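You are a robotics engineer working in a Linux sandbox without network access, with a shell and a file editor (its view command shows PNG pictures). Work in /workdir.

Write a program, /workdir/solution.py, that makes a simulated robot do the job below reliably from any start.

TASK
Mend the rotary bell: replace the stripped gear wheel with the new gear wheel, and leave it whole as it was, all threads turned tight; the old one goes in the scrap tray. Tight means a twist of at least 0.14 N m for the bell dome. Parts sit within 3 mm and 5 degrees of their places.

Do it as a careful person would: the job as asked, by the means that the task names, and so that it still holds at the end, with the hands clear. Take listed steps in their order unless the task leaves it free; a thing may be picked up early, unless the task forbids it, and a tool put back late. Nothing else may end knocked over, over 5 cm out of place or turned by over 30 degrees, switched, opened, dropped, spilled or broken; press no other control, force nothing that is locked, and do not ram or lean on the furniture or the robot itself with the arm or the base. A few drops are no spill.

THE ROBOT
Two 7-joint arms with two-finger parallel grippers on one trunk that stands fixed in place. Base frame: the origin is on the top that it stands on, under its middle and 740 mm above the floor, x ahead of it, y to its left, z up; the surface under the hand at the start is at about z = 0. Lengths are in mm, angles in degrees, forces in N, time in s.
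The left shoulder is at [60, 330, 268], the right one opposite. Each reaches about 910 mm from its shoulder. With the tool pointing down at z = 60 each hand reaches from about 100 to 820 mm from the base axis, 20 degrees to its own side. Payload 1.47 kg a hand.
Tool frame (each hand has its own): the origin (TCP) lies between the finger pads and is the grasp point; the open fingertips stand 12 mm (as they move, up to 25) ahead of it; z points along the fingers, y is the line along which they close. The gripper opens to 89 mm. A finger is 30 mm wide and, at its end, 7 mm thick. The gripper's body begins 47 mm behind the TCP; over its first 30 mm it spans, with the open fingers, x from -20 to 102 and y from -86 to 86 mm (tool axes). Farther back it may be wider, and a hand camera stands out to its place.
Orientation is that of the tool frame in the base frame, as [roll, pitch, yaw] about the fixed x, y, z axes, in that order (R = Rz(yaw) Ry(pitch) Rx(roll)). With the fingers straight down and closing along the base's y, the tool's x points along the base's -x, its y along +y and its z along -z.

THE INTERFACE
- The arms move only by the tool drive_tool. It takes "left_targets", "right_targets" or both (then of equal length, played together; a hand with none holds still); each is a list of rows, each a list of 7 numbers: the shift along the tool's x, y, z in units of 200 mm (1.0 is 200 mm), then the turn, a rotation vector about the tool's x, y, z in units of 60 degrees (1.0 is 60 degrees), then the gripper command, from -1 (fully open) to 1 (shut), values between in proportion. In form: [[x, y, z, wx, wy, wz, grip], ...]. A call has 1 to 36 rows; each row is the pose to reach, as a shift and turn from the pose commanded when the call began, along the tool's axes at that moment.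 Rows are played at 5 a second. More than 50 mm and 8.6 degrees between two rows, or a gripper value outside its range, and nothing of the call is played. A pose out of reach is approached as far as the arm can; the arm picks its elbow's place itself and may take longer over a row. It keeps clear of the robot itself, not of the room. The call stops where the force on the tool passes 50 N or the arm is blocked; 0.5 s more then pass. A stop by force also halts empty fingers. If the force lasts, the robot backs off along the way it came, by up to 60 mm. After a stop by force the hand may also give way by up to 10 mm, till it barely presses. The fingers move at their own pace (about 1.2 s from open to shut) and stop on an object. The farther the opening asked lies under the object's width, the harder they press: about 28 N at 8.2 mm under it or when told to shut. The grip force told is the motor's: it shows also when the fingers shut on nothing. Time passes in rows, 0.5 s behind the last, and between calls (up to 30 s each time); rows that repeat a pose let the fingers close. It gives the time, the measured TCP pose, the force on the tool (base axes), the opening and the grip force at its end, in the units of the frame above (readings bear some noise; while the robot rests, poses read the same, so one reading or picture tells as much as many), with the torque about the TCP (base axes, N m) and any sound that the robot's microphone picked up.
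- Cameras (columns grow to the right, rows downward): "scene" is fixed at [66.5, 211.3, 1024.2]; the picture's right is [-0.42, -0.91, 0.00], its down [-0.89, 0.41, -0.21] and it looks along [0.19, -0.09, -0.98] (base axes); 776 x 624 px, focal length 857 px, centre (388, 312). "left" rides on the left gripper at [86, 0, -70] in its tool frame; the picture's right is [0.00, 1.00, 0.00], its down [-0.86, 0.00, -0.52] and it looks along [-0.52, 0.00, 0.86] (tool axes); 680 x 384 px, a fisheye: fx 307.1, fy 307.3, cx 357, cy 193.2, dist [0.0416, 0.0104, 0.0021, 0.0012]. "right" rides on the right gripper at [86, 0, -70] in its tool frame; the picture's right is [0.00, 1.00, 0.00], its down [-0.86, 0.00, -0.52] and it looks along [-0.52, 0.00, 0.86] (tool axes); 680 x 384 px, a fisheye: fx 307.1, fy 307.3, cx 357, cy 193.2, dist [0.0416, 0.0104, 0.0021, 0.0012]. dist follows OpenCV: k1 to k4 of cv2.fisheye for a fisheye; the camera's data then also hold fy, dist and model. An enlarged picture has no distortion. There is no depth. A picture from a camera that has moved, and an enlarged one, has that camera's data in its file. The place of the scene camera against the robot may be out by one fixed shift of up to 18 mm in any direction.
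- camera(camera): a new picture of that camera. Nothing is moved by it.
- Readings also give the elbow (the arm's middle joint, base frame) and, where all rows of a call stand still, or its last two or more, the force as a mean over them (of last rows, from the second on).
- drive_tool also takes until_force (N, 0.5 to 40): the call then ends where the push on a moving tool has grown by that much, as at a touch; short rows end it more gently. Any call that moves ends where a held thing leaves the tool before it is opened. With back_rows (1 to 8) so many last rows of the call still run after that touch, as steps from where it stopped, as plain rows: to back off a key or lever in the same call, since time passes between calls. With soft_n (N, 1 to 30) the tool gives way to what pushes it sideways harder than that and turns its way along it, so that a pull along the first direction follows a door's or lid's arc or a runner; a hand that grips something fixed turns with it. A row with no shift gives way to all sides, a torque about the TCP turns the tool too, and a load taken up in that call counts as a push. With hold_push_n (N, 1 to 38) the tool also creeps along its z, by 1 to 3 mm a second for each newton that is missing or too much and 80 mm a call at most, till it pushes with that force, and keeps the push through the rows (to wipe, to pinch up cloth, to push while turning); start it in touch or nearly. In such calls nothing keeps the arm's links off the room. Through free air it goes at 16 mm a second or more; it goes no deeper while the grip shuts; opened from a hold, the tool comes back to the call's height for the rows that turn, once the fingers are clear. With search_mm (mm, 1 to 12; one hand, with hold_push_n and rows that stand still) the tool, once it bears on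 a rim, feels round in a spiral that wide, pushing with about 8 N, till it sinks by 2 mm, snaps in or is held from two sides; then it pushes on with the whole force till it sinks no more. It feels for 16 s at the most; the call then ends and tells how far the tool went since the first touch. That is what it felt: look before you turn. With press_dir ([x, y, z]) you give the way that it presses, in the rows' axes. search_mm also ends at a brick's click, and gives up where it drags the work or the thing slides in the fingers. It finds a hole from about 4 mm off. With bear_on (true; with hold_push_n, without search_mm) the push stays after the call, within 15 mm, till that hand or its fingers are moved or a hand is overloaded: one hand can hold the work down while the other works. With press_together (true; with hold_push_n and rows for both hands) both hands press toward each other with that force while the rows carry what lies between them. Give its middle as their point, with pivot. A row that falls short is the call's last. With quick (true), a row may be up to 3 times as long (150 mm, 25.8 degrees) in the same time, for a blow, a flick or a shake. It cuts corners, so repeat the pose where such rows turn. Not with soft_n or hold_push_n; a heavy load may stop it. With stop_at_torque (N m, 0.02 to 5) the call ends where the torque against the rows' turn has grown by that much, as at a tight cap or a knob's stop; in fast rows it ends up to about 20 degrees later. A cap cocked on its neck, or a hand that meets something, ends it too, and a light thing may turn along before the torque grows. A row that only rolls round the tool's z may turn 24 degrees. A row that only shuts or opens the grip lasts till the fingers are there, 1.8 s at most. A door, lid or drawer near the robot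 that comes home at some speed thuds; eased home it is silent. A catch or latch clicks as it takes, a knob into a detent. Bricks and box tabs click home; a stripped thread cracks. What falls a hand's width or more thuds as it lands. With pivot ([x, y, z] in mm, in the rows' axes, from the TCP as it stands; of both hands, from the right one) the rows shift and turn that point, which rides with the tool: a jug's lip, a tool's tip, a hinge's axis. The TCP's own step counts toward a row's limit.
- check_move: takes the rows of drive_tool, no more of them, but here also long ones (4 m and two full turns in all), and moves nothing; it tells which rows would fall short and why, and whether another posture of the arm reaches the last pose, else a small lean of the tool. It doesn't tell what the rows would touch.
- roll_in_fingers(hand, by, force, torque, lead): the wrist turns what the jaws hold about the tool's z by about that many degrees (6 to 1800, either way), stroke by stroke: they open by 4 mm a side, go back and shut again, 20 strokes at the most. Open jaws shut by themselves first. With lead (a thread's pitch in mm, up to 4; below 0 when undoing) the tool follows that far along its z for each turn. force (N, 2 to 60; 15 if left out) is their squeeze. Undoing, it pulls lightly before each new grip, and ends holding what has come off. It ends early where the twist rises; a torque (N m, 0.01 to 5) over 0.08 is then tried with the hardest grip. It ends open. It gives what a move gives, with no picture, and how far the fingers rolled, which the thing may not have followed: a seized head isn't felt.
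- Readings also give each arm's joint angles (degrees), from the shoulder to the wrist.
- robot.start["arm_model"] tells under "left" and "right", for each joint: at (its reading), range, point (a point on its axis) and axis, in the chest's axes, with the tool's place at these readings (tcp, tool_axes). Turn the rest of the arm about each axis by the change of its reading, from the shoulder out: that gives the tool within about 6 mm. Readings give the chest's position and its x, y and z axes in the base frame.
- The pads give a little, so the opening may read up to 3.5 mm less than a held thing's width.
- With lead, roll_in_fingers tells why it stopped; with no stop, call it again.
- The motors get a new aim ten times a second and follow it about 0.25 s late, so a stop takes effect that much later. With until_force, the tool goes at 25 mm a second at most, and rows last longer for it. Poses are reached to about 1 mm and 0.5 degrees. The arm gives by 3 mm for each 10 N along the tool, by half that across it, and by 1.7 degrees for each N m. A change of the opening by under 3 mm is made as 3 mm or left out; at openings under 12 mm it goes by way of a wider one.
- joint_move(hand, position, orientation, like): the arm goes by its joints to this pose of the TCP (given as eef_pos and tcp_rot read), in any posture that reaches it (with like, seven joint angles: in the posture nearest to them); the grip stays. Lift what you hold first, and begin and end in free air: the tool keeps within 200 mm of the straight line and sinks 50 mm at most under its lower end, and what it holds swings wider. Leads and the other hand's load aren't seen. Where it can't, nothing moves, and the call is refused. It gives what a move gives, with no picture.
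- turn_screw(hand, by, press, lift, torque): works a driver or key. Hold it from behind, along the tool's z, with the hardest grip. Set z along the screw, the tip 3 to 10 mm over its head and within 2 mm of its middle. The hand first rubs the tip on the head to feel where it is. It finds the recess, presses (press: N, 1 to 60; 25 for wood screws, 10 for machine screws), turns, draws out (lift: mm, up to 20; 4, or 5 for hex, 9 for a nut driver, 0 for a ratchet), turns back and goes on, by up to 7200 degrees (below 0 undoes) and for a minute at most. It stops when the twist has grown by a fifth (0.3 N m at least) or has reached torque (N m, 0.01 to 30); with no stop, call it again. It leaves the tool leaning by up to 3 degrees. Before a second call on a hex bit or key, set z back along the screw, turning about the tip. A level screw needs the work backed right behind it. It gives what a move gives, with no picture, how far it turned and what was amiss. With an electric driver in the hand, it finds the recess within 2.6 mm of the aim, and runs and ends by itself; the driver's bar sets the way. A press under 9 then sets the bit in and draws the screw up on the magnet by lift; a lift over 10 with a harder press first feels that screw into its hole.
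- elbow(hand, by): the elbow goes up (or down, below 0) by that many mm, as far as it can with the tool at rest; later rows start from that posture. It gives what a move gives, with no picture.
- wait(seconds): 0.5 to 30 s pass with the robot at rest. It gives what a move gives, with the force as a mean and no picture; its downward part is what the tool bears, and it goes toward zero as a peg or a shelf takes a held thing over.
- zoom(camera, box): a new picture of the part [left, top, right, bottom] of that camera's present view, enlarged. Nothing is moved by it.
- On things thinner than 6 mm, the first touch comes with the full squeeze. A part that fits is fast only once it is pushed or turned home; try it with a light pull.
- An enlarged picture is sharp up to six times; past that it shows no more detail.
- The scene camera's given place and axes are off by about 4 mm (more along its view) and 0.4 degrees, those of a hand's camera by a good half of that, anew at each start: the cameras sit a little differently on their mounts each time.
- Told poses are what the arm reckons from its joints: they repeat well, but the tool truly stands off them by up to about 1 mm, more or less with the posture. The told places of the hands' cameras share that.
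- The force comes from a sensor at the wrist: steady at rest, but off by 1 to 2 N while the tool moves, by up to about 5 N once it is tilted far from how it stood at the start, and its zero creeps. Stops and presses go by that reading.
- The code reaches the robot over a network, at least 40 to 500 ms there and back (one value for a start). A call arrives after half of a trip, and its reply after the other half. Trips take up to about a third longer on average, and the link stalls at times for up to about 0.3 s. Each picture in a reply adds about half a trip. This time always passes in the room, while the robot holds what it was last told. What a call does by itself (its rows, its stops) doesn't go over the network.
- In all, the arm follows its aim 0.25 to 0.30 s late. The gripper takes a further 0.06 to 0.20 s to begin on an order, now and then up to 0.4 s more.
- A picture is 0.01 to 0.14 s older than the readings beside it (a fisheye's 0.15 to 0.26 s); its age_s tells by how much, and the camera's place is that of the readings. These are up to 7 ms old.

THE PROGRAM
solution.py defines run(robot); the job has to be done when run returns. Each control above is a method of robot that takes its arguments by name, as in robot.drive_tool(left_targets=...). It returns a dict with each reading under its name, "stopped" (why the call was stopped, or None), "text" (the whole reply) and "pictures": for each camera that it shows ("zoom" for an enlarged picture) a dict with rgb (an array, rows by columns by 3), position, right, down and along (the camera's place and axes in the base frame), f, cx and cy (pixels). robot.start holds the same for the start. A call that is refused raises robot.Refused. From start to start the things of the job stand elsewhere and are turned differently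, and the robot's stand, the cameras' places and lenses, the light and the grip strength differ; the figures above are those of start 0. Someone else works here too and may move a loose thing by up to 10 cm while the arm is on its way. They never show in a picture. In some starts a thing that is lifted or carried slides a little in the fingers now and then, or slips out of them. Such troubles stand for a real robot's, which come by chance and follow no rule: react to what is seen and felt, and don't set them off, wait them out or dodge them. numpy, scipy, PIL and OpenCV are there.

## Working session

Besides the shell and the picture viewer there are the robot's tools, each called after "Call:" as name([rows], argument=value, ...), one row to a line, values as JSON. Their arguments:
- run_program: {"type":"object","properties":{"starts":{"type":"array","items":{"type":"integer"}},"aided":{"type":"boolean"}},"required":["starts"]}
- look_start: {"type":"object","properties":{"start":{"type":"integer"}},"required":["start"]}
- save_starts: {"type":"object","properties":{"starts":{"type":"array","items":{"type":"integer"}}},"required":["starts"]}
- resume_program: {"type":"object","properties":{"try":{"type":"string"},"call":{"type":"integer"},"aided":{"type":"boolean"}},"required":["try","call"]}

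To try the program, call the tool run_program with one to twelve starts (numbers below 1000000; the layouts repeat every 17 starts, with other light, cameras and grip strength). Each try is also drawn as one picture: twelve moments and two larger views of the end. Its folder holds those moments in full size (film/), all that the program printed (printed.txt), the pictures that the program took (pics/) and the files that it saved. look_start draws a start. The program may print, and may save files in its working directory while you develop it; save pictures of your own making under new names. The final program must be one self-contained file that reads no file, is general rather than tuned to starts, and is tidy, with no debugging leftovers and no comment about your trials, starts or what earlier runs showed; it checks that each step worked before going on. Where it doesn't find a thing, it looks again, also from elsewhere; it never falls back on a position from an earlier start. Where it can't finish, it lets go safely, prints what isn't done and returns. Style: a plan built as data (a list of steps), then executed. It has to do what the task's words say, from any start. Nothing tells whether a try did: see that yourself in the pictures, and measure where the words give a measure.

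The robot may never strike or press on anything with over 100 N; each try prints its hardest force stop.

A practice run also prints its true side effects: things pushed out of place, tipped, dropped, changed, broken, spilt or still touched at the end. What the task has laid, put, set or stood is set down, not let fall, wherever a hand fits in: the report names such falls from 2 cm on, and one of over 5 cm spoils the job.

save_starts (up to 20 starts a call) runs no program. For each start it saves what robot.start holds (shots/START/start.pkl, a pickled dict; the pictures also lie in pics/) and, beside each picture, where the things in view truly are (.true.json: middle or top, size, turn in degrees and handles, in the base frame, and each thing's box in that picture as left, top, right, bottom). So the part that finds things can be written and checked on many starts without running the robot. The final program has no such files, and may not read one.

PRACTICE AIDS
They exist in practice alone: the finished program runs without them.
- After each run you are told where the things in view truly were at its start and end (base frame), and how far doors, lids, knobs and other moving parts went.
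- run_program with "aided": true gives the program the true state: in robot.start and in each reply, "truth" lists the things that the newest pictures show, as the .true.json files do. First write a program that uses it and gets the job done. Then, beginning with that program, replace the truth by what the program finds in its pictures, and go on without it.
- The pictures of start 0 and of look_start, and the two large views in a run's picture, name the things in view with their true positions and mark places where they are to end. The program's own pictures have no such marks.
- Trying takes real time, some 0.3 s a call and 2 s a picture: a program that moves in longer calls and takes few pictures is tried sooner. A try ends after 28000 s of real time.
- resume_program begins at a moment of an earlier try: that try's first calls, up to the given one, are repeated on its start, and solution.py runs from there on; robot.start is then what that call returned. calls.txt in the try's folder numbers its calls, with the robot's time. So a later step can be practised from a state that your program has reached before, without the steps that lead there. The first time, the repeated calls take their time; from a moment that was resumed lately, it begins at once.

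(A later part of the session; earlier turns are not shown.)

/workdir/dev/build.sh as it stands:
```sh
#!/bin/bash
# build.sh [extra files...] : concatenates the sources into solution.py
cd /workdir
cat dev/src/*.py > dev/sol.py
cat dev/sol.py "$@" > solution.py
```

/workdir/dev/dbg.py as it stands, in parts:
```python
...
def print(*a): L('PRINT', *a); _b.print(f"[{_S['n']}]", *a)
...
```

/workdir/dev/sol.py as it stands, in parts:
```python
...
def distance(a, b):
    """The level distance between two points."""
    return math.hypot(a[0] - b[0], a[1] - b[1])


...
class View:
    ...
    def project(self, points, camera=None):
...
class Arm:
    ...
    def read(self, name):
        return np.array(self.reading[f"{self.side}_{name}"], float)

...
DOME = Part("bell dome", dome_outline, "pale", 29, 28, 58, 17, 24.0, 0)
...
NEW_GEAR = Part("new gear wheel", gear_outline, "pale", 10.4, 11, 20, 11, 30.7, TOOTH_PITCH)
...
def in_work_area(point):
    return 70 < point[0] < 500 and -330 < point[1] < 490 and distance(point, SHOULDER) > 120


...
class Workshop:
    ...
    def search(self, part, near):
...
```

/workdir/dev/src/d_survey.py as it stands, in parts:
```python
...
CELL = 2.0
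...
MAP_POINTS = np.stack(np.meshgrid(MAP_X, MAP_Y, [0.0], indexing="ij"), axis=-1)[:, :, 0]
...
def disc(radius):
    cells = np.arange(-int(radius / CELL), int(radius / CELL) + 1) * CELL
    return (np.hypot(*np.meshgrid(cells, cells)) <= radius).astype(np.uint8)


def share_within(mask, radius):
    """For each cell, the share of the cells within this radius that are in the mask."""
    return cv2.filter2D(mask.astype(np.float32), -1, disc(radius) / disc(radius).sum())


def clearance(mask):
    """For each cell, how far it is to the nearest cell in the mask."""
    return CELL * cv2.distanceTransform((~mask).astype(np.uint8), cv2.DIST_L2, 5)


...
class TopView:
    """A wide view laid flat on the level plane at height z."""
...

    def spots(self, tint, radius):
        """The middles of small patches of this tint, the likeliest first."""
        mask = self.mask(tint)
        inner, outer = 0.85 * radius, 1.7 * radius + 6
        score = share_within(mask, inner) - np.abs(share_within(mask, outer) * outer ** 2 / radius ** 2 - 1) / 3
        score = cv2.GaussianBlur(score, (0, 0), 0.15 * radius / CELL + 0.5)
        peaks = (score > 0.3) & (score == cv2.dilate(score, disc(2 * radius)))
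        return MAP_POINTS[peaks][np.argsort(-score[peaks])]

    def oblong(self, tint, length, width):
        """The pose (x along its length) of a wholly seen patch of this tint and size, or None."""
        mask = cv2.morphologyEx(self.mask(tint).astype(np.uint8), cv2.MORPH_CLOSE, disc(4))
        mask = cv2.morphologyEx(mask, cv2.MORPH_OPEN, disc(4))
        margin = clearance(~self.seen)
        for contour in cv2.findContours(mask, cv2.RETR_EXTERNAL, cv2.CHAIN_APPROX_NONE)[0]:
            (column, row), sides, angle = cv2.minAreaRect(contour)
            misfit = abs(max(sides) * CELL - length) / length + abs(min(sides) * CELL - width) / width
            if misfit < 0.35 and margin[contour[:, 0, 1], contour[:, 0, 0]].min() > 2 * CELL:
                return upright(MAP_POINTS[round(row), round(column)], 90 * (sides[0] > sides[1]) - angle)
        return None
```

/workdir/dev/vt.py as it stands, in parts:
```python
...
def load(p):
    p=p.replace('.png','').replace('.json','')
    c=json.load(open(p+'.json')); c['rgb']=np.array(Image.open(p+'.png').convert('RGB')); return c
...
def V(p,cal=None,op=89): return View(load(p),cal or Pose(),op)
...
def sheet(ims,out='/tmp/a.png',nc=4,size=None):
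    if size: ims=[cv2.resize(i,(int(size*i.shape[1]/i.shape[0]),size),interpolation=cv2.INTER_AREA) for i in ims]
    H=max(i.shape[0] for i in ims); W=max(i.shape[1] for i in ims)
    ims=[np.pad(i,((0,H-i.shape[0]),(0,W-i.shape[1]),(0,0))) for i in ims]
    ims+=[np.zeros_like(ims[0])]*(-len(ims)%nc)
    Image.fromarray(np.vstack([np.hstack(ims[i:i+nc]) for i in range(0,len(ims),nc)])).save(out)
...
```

View /tmp/a.png

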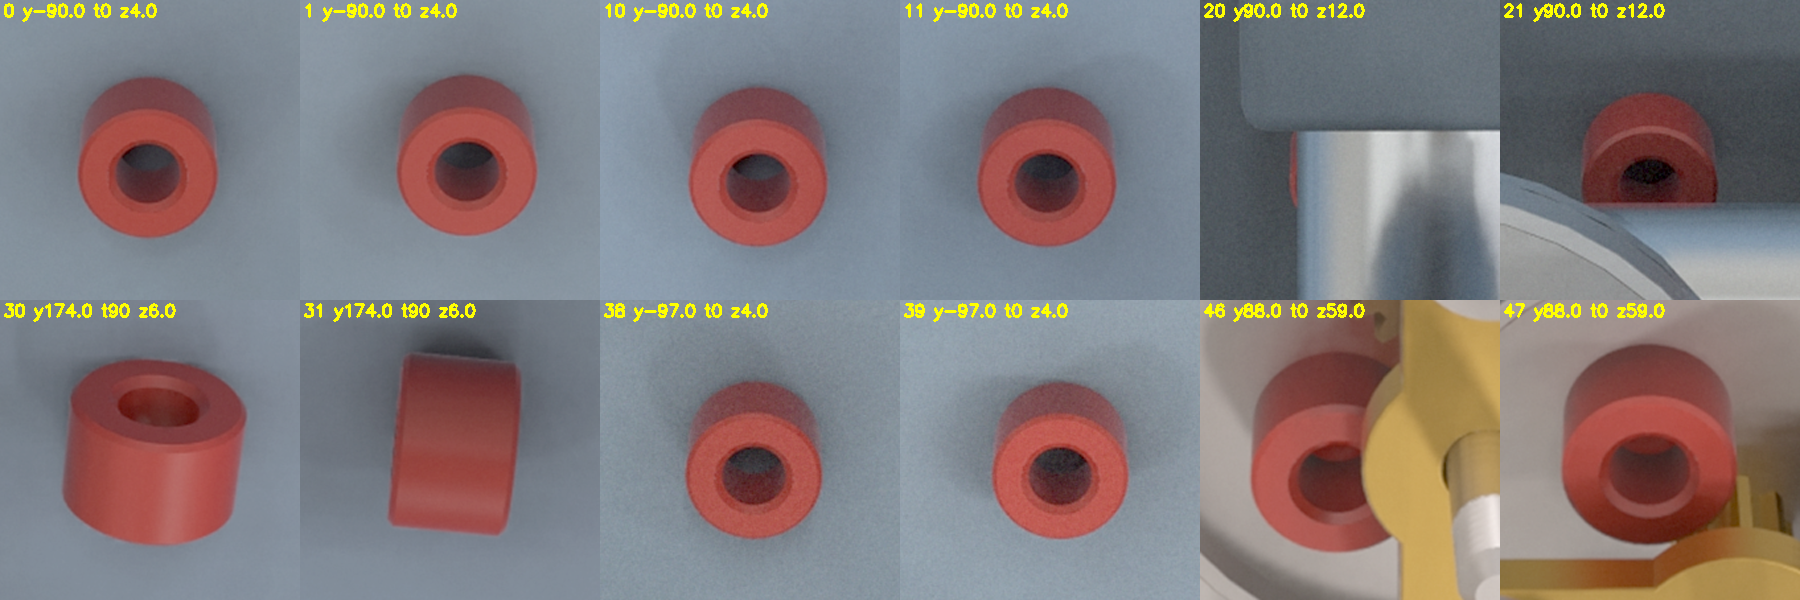

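View /workdir/runs/023_start8/film.png

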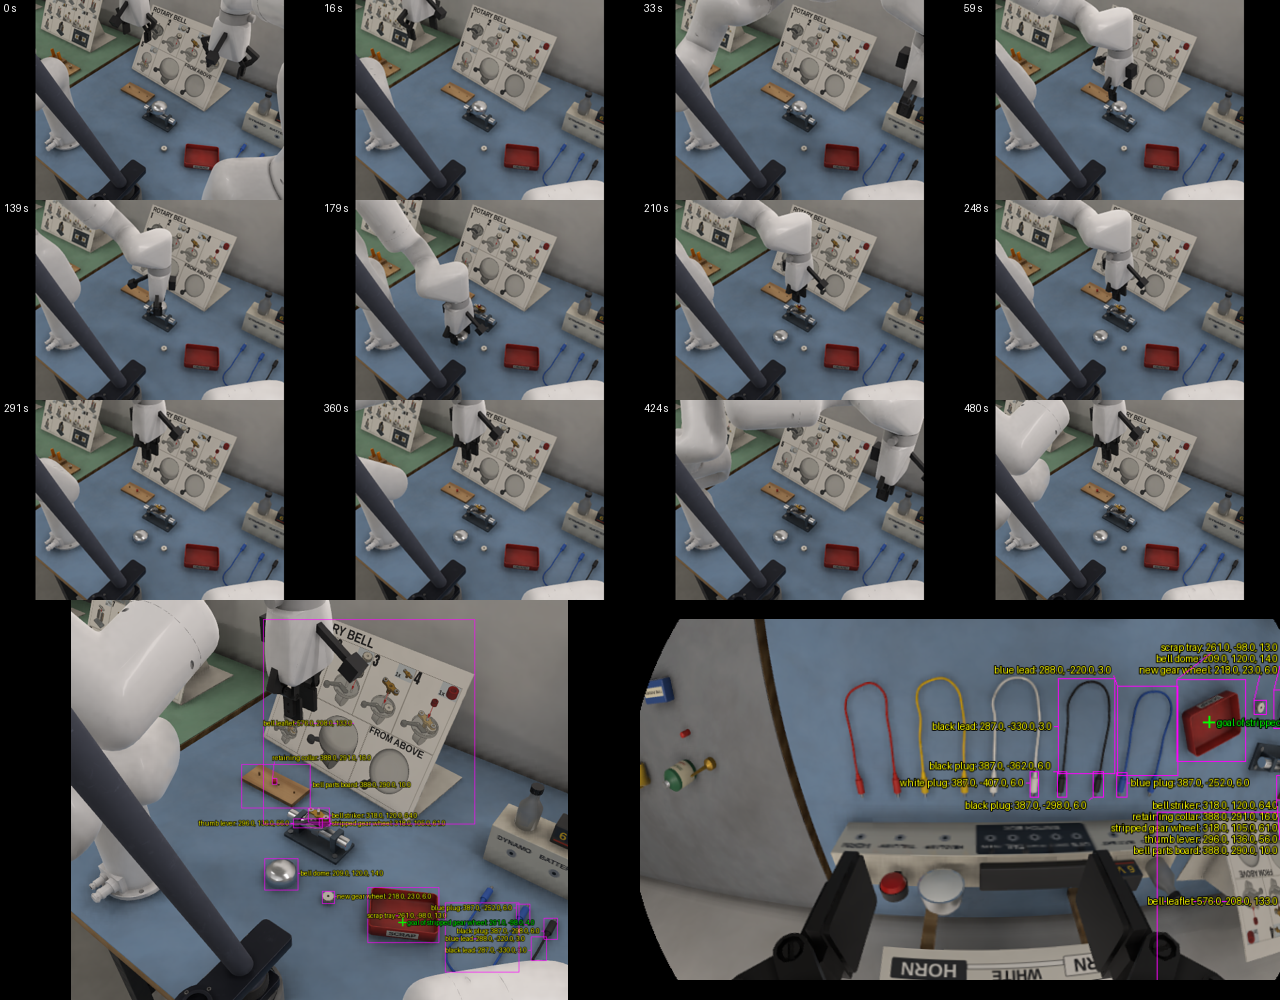

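```bash
cd /workdir; for r in runs/02[034]_start*; do echo "$r $(grep -m1 'TRUTH bell dome' $r/log.txt | sed 's/.*dome//') $(awk '/===== measure the bell/{exit} /FIT sight dome/' $r/log.txt | sed -E 's/.*dome_outline//; s/yaw.*score//' | tr '\n' ';')"; done; echo; for r in runs/02[03]_start*; do echo "$r: $(grep -E 'TRUTH (new gear|scrap tray|bell parts)' $r/log.txt | awk '{print $4}' | sort | uniq -c | tr '\n' ' ') $(grep -c PRINT $r/log.txt)"; done
```

```text
runs/020_start0  [318.0, 120.0, 74.0] -90.0 0  [481.65 278.83  60.04]  0.22; [319.92 121.41  58.21]  0.75;
runs/020_start1  [318.0, 170.0, 74.0] -90.0 0  [490.94 347.2   60.07]  0.22; [491.07 438.77  59.92]  0.20; [495.58 254.28  59.97]  0.16; [318.33 169.11  60.27]  0.71;
runs/020_start17  [318.0, 120.0, 74.0] -90.0 0  [476.87 279.18  59.67]  0.23; [497.3  368.19  59.72]  0.22; [317.02 121.23  59.52]  0.41;
runs/023_start10  [268.0, 120.0, 74.0] -90.0 0  [459.76 224.11  60.46]  0.19; [468.45 320.74  59.73]  0.21; [469.92 238.28  60.11]  0.12; [268.51 118.25  63.41]  0.78;
runs/023_start11  [318.0, -30.0, 74.0] -90.0 0  [501.57  46.02  59.89]  0.17; [318.71 -31.33  62.56]  0.78;
runs/023_start12  [318.0, 120.0, 74.0] -90.0 0  [494.18 219.87  59.88]  0.17; [317.17 120.93  60.55]  0.46;
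runs/023_start13  [318.0, 70.0, 74.0] -90.0 0  [498.73 256.23  59.92]  0.15; [311.51  71.6   60.07]  0.29; [489.67 132.08  60.15]  0.21; [497.95  36.42  60.13]  0.14; [ 498.33 -115.33   60.04]  0.14; [496.14  12.89  59.94]  0.17; [311.73  60.33  59.92]  0.20; [ 128.01 -325.6    59.96]  0.07; [ 497.65 -134.51   59.89]  0.14; [ 474.08 -219.67   59.89]  0.14; [ 434.64 -263.11   60.16]  0.12; [ 473.49 -126.5    60.03]  0.15; [311.69  67.3   59.58]  0.30; [474.76 112.96  59.73]  0.19; [466.82 -51.37  60.11]  0.10; [495.98 148.56  59.99]  0.16; [506.33 241.54  59.98]  0.13; [314.69  68.6   59.74]  0.32; [491.44 115.65  60.05]  0.13; [504.89 -74.59  59.92]  0.10; [ 465.94 -220.73   60.3 ]  0.15; [ 501.01 -128.67   59.94]  0.16; [503.61 -67.2   60.03]  0.10; [498.54 256.23  59.96]  0.13; [311.73  72.35  59.36]  0.29; [489.42 132.34  59.88]  0.20; [499.41  36.03  59.87]  0.12; [ 491.48 -108.87   59.85]  0.13; [496.06  12.64  59.95]  0.15; [311.54  59.69  59.97]  0.22; [ 127.72 -320.69   60.04]  0.09; [ 497.96 -133.71   59.99]  0.12; [ 473.71 -219.43   59.78]  0.14; [ 434.64 -262.8    59.65]  0.13; [ 473.71 -125.93   59.89]  0.16; [311.86  67.25  59.58]  0.31; [474.41 117.72  59.84]  0.14; [471.05 -52.22  59.83]  0.13; [495.28 147.85  59.82]  0.19; [504.37 233.9   59.98]  0.15; [314.48  68.38  59.89]  0.33; [490.98 115.92  60.09]  0.15; [504.1  -74.24  60.03]  0.10; [ 466.01 -220.86   60.04]  0.15; [ 504.6  -129.29   59.89]  0.15; [498.59 256.13  60.03]  0.14; [311.4   71.55  60.52]  0.32; [489.69 132.    59.99]  0.22; [497.53  36.43  60.17]  0.14; [ 491.42 -107.64   59.9 ]  0.13; [496.03  12.89  59.85]  0.16; [311.74  60.59  59.78]  0.18; [ 498.38 -132.92   59.83]  0.14; [ 473.89 -219.41   59.88]  0.14; [ 125.82 -326.36   60.02]  0.10; [ 434.58 -262.72   60.04]  0.13; [ 473.56 -125.88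   59.8 ]  0.15; [311.59  67.19  59.65]  0.31; [474.06 112.36  60.01]  0.18; [472.32 -52.52  59.96]  0.11; [495.13 147.84  59.92]  0.19; [504.58 233.92  59.85]  0.16; [316.75  69.96  59.91]  0.23; [491.19 116.16  60.08]  0.15; [505.06 -71.69  60.07]  0.08; [ 465.82 -220.76   60.03]  0.15; [ 501.91 -128.75   59.78]  0.15; [498.65 256.28  59.97]  0.17; [311.14  71.68  60.51]  0.31; [489.61 131.7   60.07]  0.23; [498.13  35.72  60.04]  0.14; [ 494.84 -110.42   59.77]  0.13; [495.84  12.79  59.82]  0.17; [312.24  59.49  60.01]  0.21; [ 494.71 -133.92   60.  ]  0.13; [ 474.06 -219.59   59.83]  0.14; [ 125.81 -320.63   59.91]  0.10; [ 434.56 -263.76   59.84]  0.13; [ 473.99 -126.41   59.88]  0.17; [311.51  67.2   59.69]  0.30; [474.23 112.6   59.85]  0.18; [470.42 -51.81  59.8 ]  0.11; [495.29 147.67  59.68]  0.20; [496.23 236.56  59.96]  0.18; [314.57  68.52  59.82]  0.34; [491.32 115.98  59.92]  0.14; [504.09 -53.74  60.  ]  0.09; [ 466.2  -220.68   59.97]  0.14; [ 497.81 -126.33   59.85]  0.13; [ 118.96 -284.12   59.91]  0.10; [498.18 255.91  60.25]  0.15; [311.23  71.62  60.43]  0.32; [489.2  131.97  59.78]  0.21; [498.27  36.13  59.92]  0.15; [ 494.96 -110.19   60.02]  0.15; [496.25  13.02  59.92]  0.16; [312.19  61.01  60.17]  0.19; [ 497.28 -134.57   59.87]  0.13; [ 125.83 -326.84   60.08]  0.12; [ 473.86 -219.83   59.88]  0.14; [ 434.83 -263.76   59.75]  0.15; [ 473.77 -126.35   60.02]  0.16; [311.95  67.07  59.63]  0.30; [474.53 112.43  59.88]  0.21; [470.71 -52.3   60.04]  0.11; [496.3  147.84  59.84]  0.19; [503.86 233.77  60.07]  0.15; [316.58  70.34  59.54]  0.21; [491.21 115.8   60.07]  0.13; [504.52 -63.84  59.98]  0.09; [ 465.22 -220.87   59.94]  0.16; [ 501.55 -128.73   59.83]  0.15; [ 117.82 -279.13   60.07]  0.10;
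runs/023_start2  [318.0, 170.0, 74.0] -90.0 0  [476.88 225.87  59.8 ]  0.17; [460.77 318.72  60.02]  0.19; [447.76 414.24  59.69]  0.19; [318.18 167.59  62.51]  0.77;
runs/023_start3  [268.0, 70.0, 74.0] -90.0 0  [449.14 267.47  59.98]  0.15; [270.31  67.47  62.43]  0.73;
runs/023_start4  [318.0, 20.0, 74.0] -90.0 0  [461.16 231.    60.  ]  0.17; [476.02 298.2   60.24]  0.23; [478.36 243.13  60.12]  0.14; [464.6  174.36  59.9 ]  0.18; [468.96  83.25  60.06]  0.15; [316.91  21.84  60.87]  0.75;
runs/023_start5  [268.0, 70.0, 74.0] -90.0 0  [267.56  69.1   61.47]  0.67;
runs/023_start6  [268.0, 170.0, 74.0] -90.0 0  [439.83 281.35  60.43]  0.20; [490.37 230.54  59.99]  0.20; [448.   378.9   59.84]  0.14; [267.19 168.61  57.81]  0.75;
runs/023_start7  [318.0, 20.0, 74.0] -90.0 0  [456.85 248.47  60.37]  0.15; [434.7   37.48  59.94]  0.13; [441.06 125.68  59.81]  0.19; [458.06 225.56  60.  ]  0.16; [316.52  17.54  59.03]  0.74;
runs/023_start8  [318.0, 120.0, 74.0] -90.0 0  [477.4  273.76  60.27]  0.22; [492.85 372.83  59.67]  0.20; [320.33 116.62  60.27]  0.51;
runs/023_start9  [318.0, 120.0, 74.0] -90.0 0  [499.11 271.91  59.99]  0.14; [316.02 118.48  61.72]  0.80;
runs/024_start10  [268.0, 120.0, 74.0] -90.0 0  [463.21 225.24  57.38]  0.22; [487.6  321.06  39.14]  0.26; [473.66 241.43  57.75]  0.14; [268.64 117.94  64.64]  0.83;
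runs/024_start11  [318.0, -30.0, 74.0] -90.0 0  [490.53  46.81  74.63]  0.21; [318.73 -31.65  63.2 ]  0.80;
runs/024_start13  [318.0, 70.0, 74.0] -90.0 0  [504.52 257.    54.86]  0.17; [314.01  71.17  52.25]  0.63;
runs/024_start14  [318.0, 170.0, 74.0] -90.0 0  [486.15 221.29  69.04]  0.22; [485.31 315.24  67.98]  0.23; [319.23 170.38  63.56]  0.78;
runs/024_start15  [318.0, 20.0, 74.0] -90.0 0  [521.47 242.38  38.07]  0.18; [479.83  38.23  45.43]  0.16; [490.53 131.18  48.14]  0.21; [501.26 218.71  56.43]  0.21; [318.84  18.84  60.1 ]  0.70;
runs/024_start16  [268.0, 70.0, 74.0] -90.0 0  [440.38 269.71  50.03]  0.18; [460.82 237.02  73.79]  0.47;
runs/024_start4  [318.0, 20.0, 74.0] -90.0 0  [461.73 231.08  58.25]  0.17; [494.67 305.28  36.51]  0.16; [471.32 237.39  70.47]  0.15; [475.81 182.32  42.83]  0.21; [473.99  86.14  48.39]  0.18; [316.89  21.82  60.99]  0.74;
runs/024_start7  [318.0, 20.0, 74.0] -90.0 0  [466.07 240.85  52.75]  0.15; [459.97  21.24  42.4 ]  0.15; [459.35 134.13  43.21]  0.22; [454.9  222.21  49.8 ]  0.22; [316.37  17.82  59.09]  0.74;

runs/020_start0:       4 bell     136 new       1 scrap  2
runs/020_start1:       2 bell      18 new       1 scrap  1
runs/020_start17:       1 bell      14 new       1 scrap  1
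runs/023_start10:       2 bell      15 new       1 scrap  2
runs/023_start11:       1 bell      12 new       1 scrap  4
runs/023_start12:       3 bell      17 new       1 scrap  3
runs/023_start13:       1 bell       1 new       1 scrap  6
runs/023_start2:       2 bell      10 new       1 scrap  1
runs/023_start3:       2 bell      15 new       1 scrap  1
runs/023_start4:       1 bell      13 new       1 scrap  3
runs/023_start5:       2 bell      15 new       1 scrap  2
runs/023_start6:       4 bell      10 new       1 scrap  1
runs/023_start7:       3 bell      13 new       1 scrap  1
runs/023_start8:       1 bell       1 new       1 scrap  6
runs/023_start9:       3 bell      12 new       1 scrap  1
```

```bash
cd /workdir/dev; python3 - <<'E'
import re
p='src/d_survey.py'; s=open(p).read()
old=s[s.index('    def spots(self'):s.index('    def oblong')]
new='''    def spots(self, tint, radius):
        """The middles of small patches of this tint, the likeliest first; sheets and boxes are left out."""
        mask = self.mask(tint)
        sheets = cv2.morphologyEx((share_within(mask, 12) > 0.5).astype(np.uint8), cv2.MORPH_OPEN, disc(42))
        mask &= clearance(sheets > 0) > 14
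        inner, outer = 0.85 * radius, 1.7 * radius + 6
        score = share_within(mask, inner) - np.abs(share_within(mask, outer) * outer ** 2 / radius ** 2 - 1) / 3
        score = cv2.GaussianBlur(score, (0, 0), 0.15 * radius / CELL + 0.5)
        peaks = (score > 0.3) & (score == cv2.dilate(score, disc(2 * radius)))
        return MAP_POINTS[peaks][np.argsort(-score[peaks])]

'''
open(p,'w').write(s.replace(old,new))
E
./build.sh dev/dbg.py; cat > t_x.py <<'E'
from vt import *
import re
for r in sorted(glob.glob('/workdir/runs/02[34]_start*')):
    log=open(r+'/log.txt').read()
    tr={n:np.array(eval(re.search('TRUTH '+n+r' (\[.*?\])',log).group(1))) for n in ('bell dome','new gear wheel') if 'TRUTH '+n in log}
    if len(tr)<2: print(r,'no truth'); continue
    out=''
    for p in sorted(glob.glob(r+'/pics/*_left.png'))[2:6]:
        v=V(p)
        if v.tool.p[2]<300: continue
        for part,n,fl in ((DOME,'bell dome',60),(NEW_GEAR,'new gear wheel',0)):
            pts=[q for q in TopView(v,fl+0.7*part.height).spots(part.tint,0.9*min(part.radius,part.width*0.7)) if in_work_area(q)]
            out+=n[0]+':'+''.join('*' if distance(q,tr[n])<13 else 'L' if q[0]>425 else 'x' for q in pts)+' '
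        out+='| '
    print(r[-11:],out)
E
python3 t_x.py
```

```text
023_start10 b:L n:L | b:L* n:xxLLLxxxL | b:x n:*LxLxx | b:Lxx n:xxLx | 
023_start11 b: n: | b:L n:x | b:*L n:x*x | 
023_start12 b: n: | b:*L n:*xx | b:L n:*xLL | 
023_start13 b:L n: | b:L* n:*x | b:x n:*xxx | b:xLL n: | 
/023_start2 b:LL n:xLL | b:* n:*xxLLx | b:LLL n:L | 
/023_start3 b:L n:L | b:L* n:LxLx | b: n:*xxxL | 
/023_start4 b:LL n:L | b:LLx n:xLxxLL | b:* n:*xLxLxx | 
/023_start5 b: n:L | b:L* n:xLLLxxL | b:L n:*xLxLxL | 
/023_start6 b:L n:LxL | b:*L n:xxLLLx | b:x n:*x | 
/023_start7 b:L n:L | b:LL n:xLxLLxL | b:* n:*xLxxx | b:LLx n:*LL | 
/023_start8 b:L n:L | b:*L n:xxLL*x | b:L n:**xLL | b:LLx n:L | 
/023_start9 b: n: | b:*L n:xxx | b:L n:*xL | b:Lx n:L | 
024_start10 b:L n:L | b:L* n:xLLLxxxxxL | b:x n:*xLLxx | b:Lxx n:xxLx | 
024_start11 b: n: | b:LL n:x | b:*L n:*xx | 
024_start13 b:L n: | b:*L n:*x | b:x n:*xxx | 
024_start14 b:LL n:x | b:*LLL n:*xx | b:LL n:*L | 
024_start15 b:L n: | b:LLL n:*xxxL | b:* n:*xxLxx | b:LLx n:LL | 
024_start16 b: n:LL | b:Lx* n:*LxLxxx | b: n:*xxLL | b:LLx n:xxLxL | 
/024_start4 b:LL n:L | b:LLx n:xLxLxLL | b:* n:*xLLxxx | 
/024_start7 b:L n:L | b:L n:xxLxLLL | b:* n:*xLxxx | b:LLx n:*LL | /workdir/dev/sol.py:416: RuntimeWarning: overflow encountered in multiply
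  return CELL * cv2.distanceTransform((~mask).astype(np.uint8), cv2.DIST_L2, 5)
```

```bash
cd /workdir/dev; cat > t_x.py <<'E'
from vt import *
ims=[]
for r,k in (('024_start16',2),('024_start16',3),('023_start7',3),('023_start4',3),('024_start15',3),('024_start14',3)):
    p=sorted(glob.glob(f'/workdir/runs/{r}/pics/*_left.png'))[k]
    v=V(p); t=TopView(v,80)
    px=v.project(MAP_POINTS+[0,0,80]).astype(np.float32)
    im=cv2.remap(v.rgb,px[...,0],px[...,1],cv2.INTER_LINEAR).astype(np.uint8); im[~t.seen]//=3
    m=im.copy(); m[t.mask('pale')]=(255,255,0); m[t.mask('table')]=(0,0,255)
    ims+= [im[::-1,::-1],m[::-1,::-1]]
sheet(ims,nc=4)
E
python3 t_x.py
```

```text
(no output)
```

View /tmp/a.png

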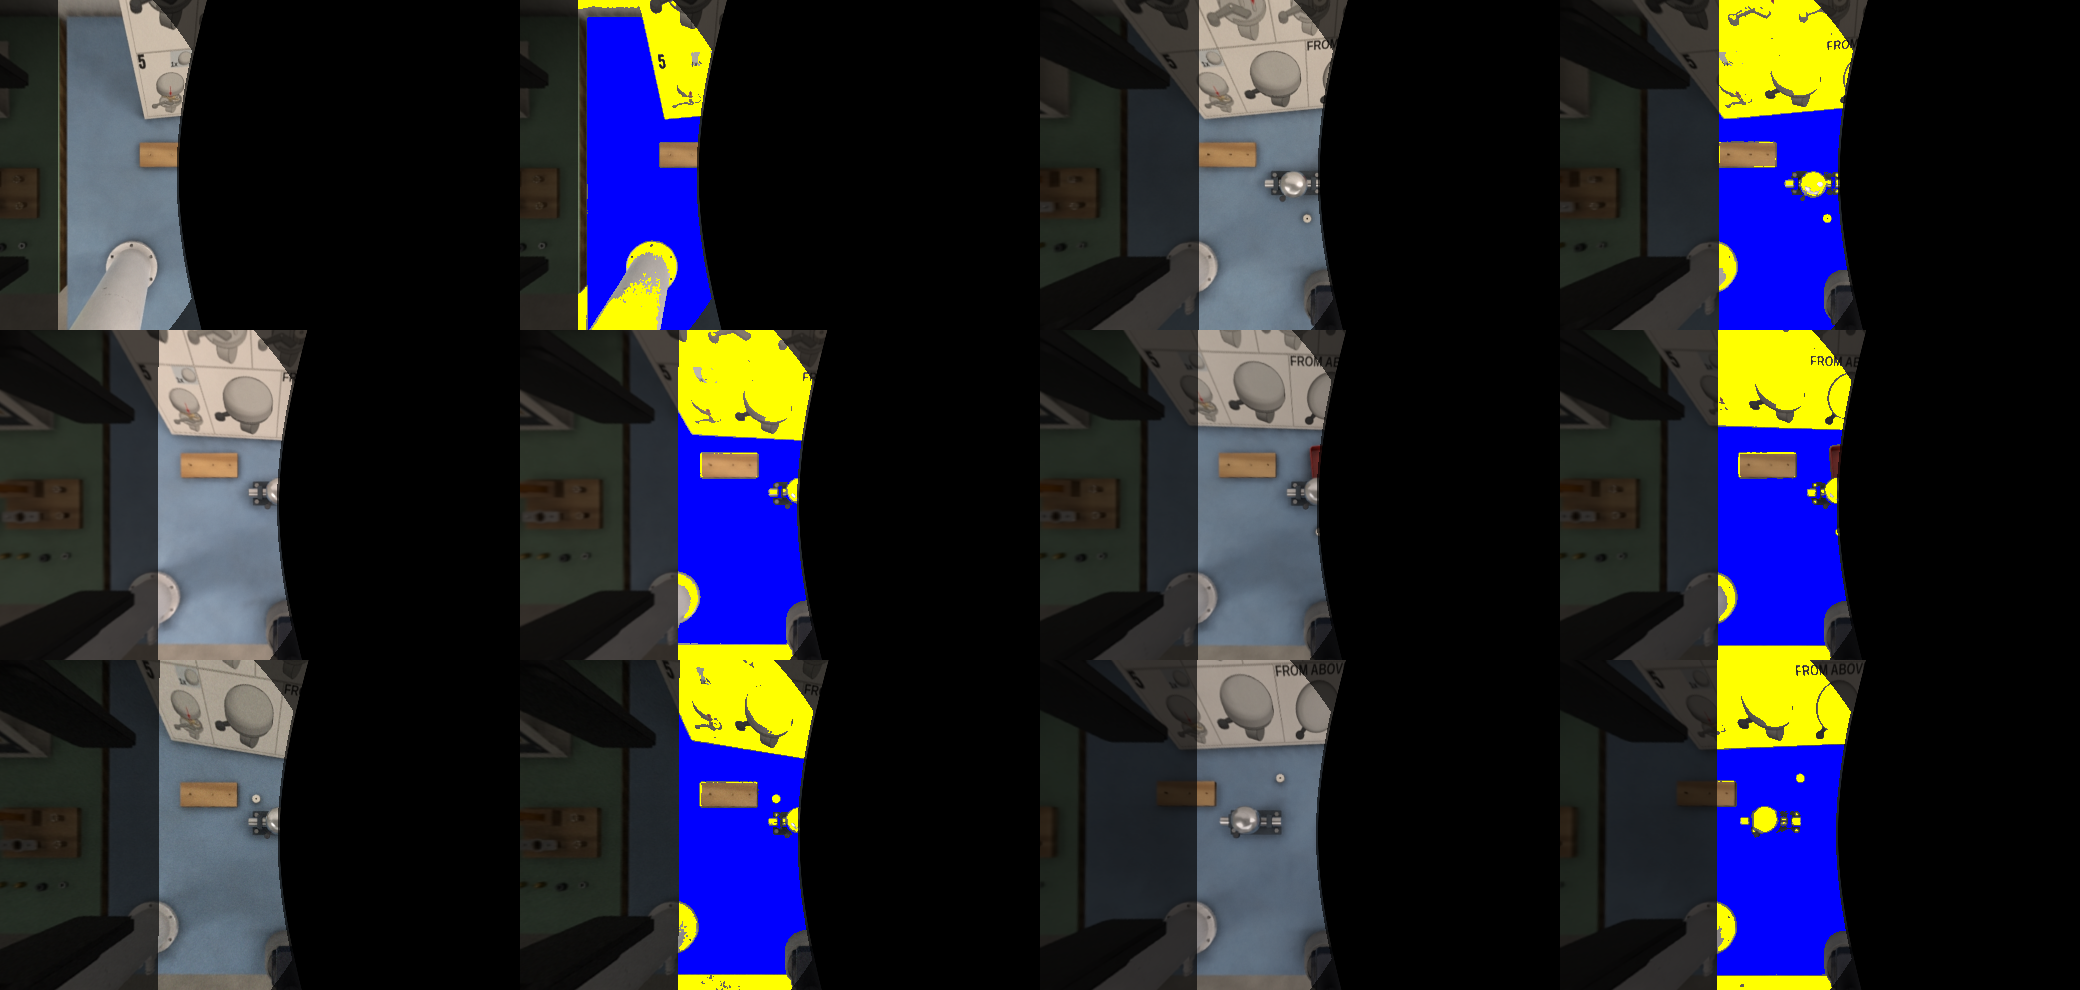

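```bash
cd /workdir/dev; python3 - <<'E'
p='src/d_survey.py'; s=open(p).read()
old=s[s.index('        mask = self.mask(tint)\n        sheets'):s.index('        inner, outer')]
new='''        mask = self.mask(tint)
        _, labels, sizes, _ = cv2.connectedComponentsWithStats(mask.astype(np.uint8), connectivity=4)
        mask &= sizes[labels, cv2.CC_STAT_AREA] * CELL ** 2 < 8 * radius ** 2 + 1200
'''
s=s.replace(old,new).replace("return CELL * cv2.distanceTransform((~mask).astype(np.uint8), cv2.DIST_L2, 5)","return CELL * np.minimum(cv2.distanceTransform((~mask).astype(np.uint8), cv2.DIST_L2, 5), 500)")
open(p,'w').write(s)
E
./build.sh dev/dbg.py; cat > t_x.py <<'E'
from vt import *
import re
for r in sorted(glob.glob('/workdir/runs/02[34]_start*')):
    log=open(r+'/log.txt').read()
    tr={n:np.array(eval(re.search('TRUTH '+n+r' (\[.*?\])',log).group(1))) for n in ('bell dome','new gear wheel') if 'TRUTH '+n in log}
    if len(tr)<2: print(r,'no truth'); continue
    out=''
    for p in sorted(glob.glob(r+'/pics/*_left.png'))[2:6]:
        v=V(p)
        if v.tool.p[2]<300: continue
        for part,n,fl in ((DOME,'bell dome',60),(NEW_GEAR,'new gear wheel',0)):
            pts=[q for q in TopView(v,fl+0.7*part.height).spots(part.tint,0.9*min(part.radius,part.width*0.7)) if in_work_area(q)]
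            out+=n[0]+':'+''.join('*' if distance(q,tr[n])<13 else 'L' if q[0]>425 else 'x' for q in pts)+' '
        out+='| '
    print(r[-11:],out)
E
python3 t_x.py; python3 - <<'E'
import pickle
s=pickle.load(open('/workdir/shots/0/start.pkl','rb'))
m=s['arm_model']['left']
print(m if not isinstance(m,dict) else {k:v for k,v in m.items()})
E
```

```text
023_start10 b: n: | b:* n:xxx | b:x n:*x | b:x n: | 
023_start11 b: n: | b: n:x | b:* n:x*x | 
023_start12 b: n: | b:* n:*xx | b:L n:*x | 
023_start13 b: n: | b:* n:*x | b:x n:*xxx | b:x n: | 
/023_start2 b: n:x | b:* n:*xx | b:L n: | 
/023_start3 b: n: | b:* n:x | b: n:*xxx | 
/023_start4 b: n: | b:x n:xxx | b:* n:*xx | 
/023_start5 b: n: | b:* n:xx | b: n:*xxx | 
/023_start6 b: n:x | b:* n:xx | b:x n:* | 
/023_start7 b: n: | b: n:xxx | b:* n:*xx | b:Lx n:* | 
/023_start8 b: n: | b:* n:xx* | b:L n:**x | b:x n: | 
/023_start9 b: n: | b:* n:xx | b:L n:*x | b:x n: | 
024_start10 b: n: | b:* n:xxx | b:x n:*x | b:x n: | 
024_start11 b: n: | b: n:x | b:* n:x*x | 
024_start13 b: n: | b:* n:*x | b:x n:*xxx | 
024_start14 b: n:x | b:* n:*xx | b: n:* | 
024_start15 b: n: | b: n:*xxx | b:* n:**xx | b:Lx n: | 
024_start16 b: n: | b:* n:*x | b: n:*xx | b:x n: | 
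/024_start4 b: n: | b:x n:xxx | b:* n:*xxx | 
/024_start7 b: n: | b: n:xxx | b:* n:*xx | b:Lx n:* | 
{'at': [-54.69, -35.11, 41.22, 128.14, 22.62, 80.43, 157.06], 'range': [[-175.0, 175.0], [-116.0, 118.0], [-175.0, 175.0], [-3.0, 181.0], [-175.0, 175.0], [-95.0, 178.0], [-175.0, 175.0]], 'point': [[60.0, 330.0, 0.0], [60.0, 330.0, 0.0], [-37.4, 192.5, 239.7], [9.5, 198.9, 262.4], [343.0, 308.0, 276.5], [343.0, 308.0, 276.5], [413.1, 337.6, 179.6]], 'axis': [[0.0, 0.0, -1.0], [-0.816, 0.578, 0.0], [0.3324, 0.4693, -0.8181], [-0.3021, 0.8747, 0.379], [-0.908, -0.3851, 0.1649], [-0.3905, 0.9206, -0.0004], [-0.0013, -0.0001, 1.0]], 'slides': [False, False, False, False, False, False, False], 'tcp': [413.3, 337.7, 29.8], 'tool_axes': [[-1.0, -0.0009, -0.0013], [-0.0009, 1.0, 0.0001], [0.0013, 0.0001, -1.0]]}
```

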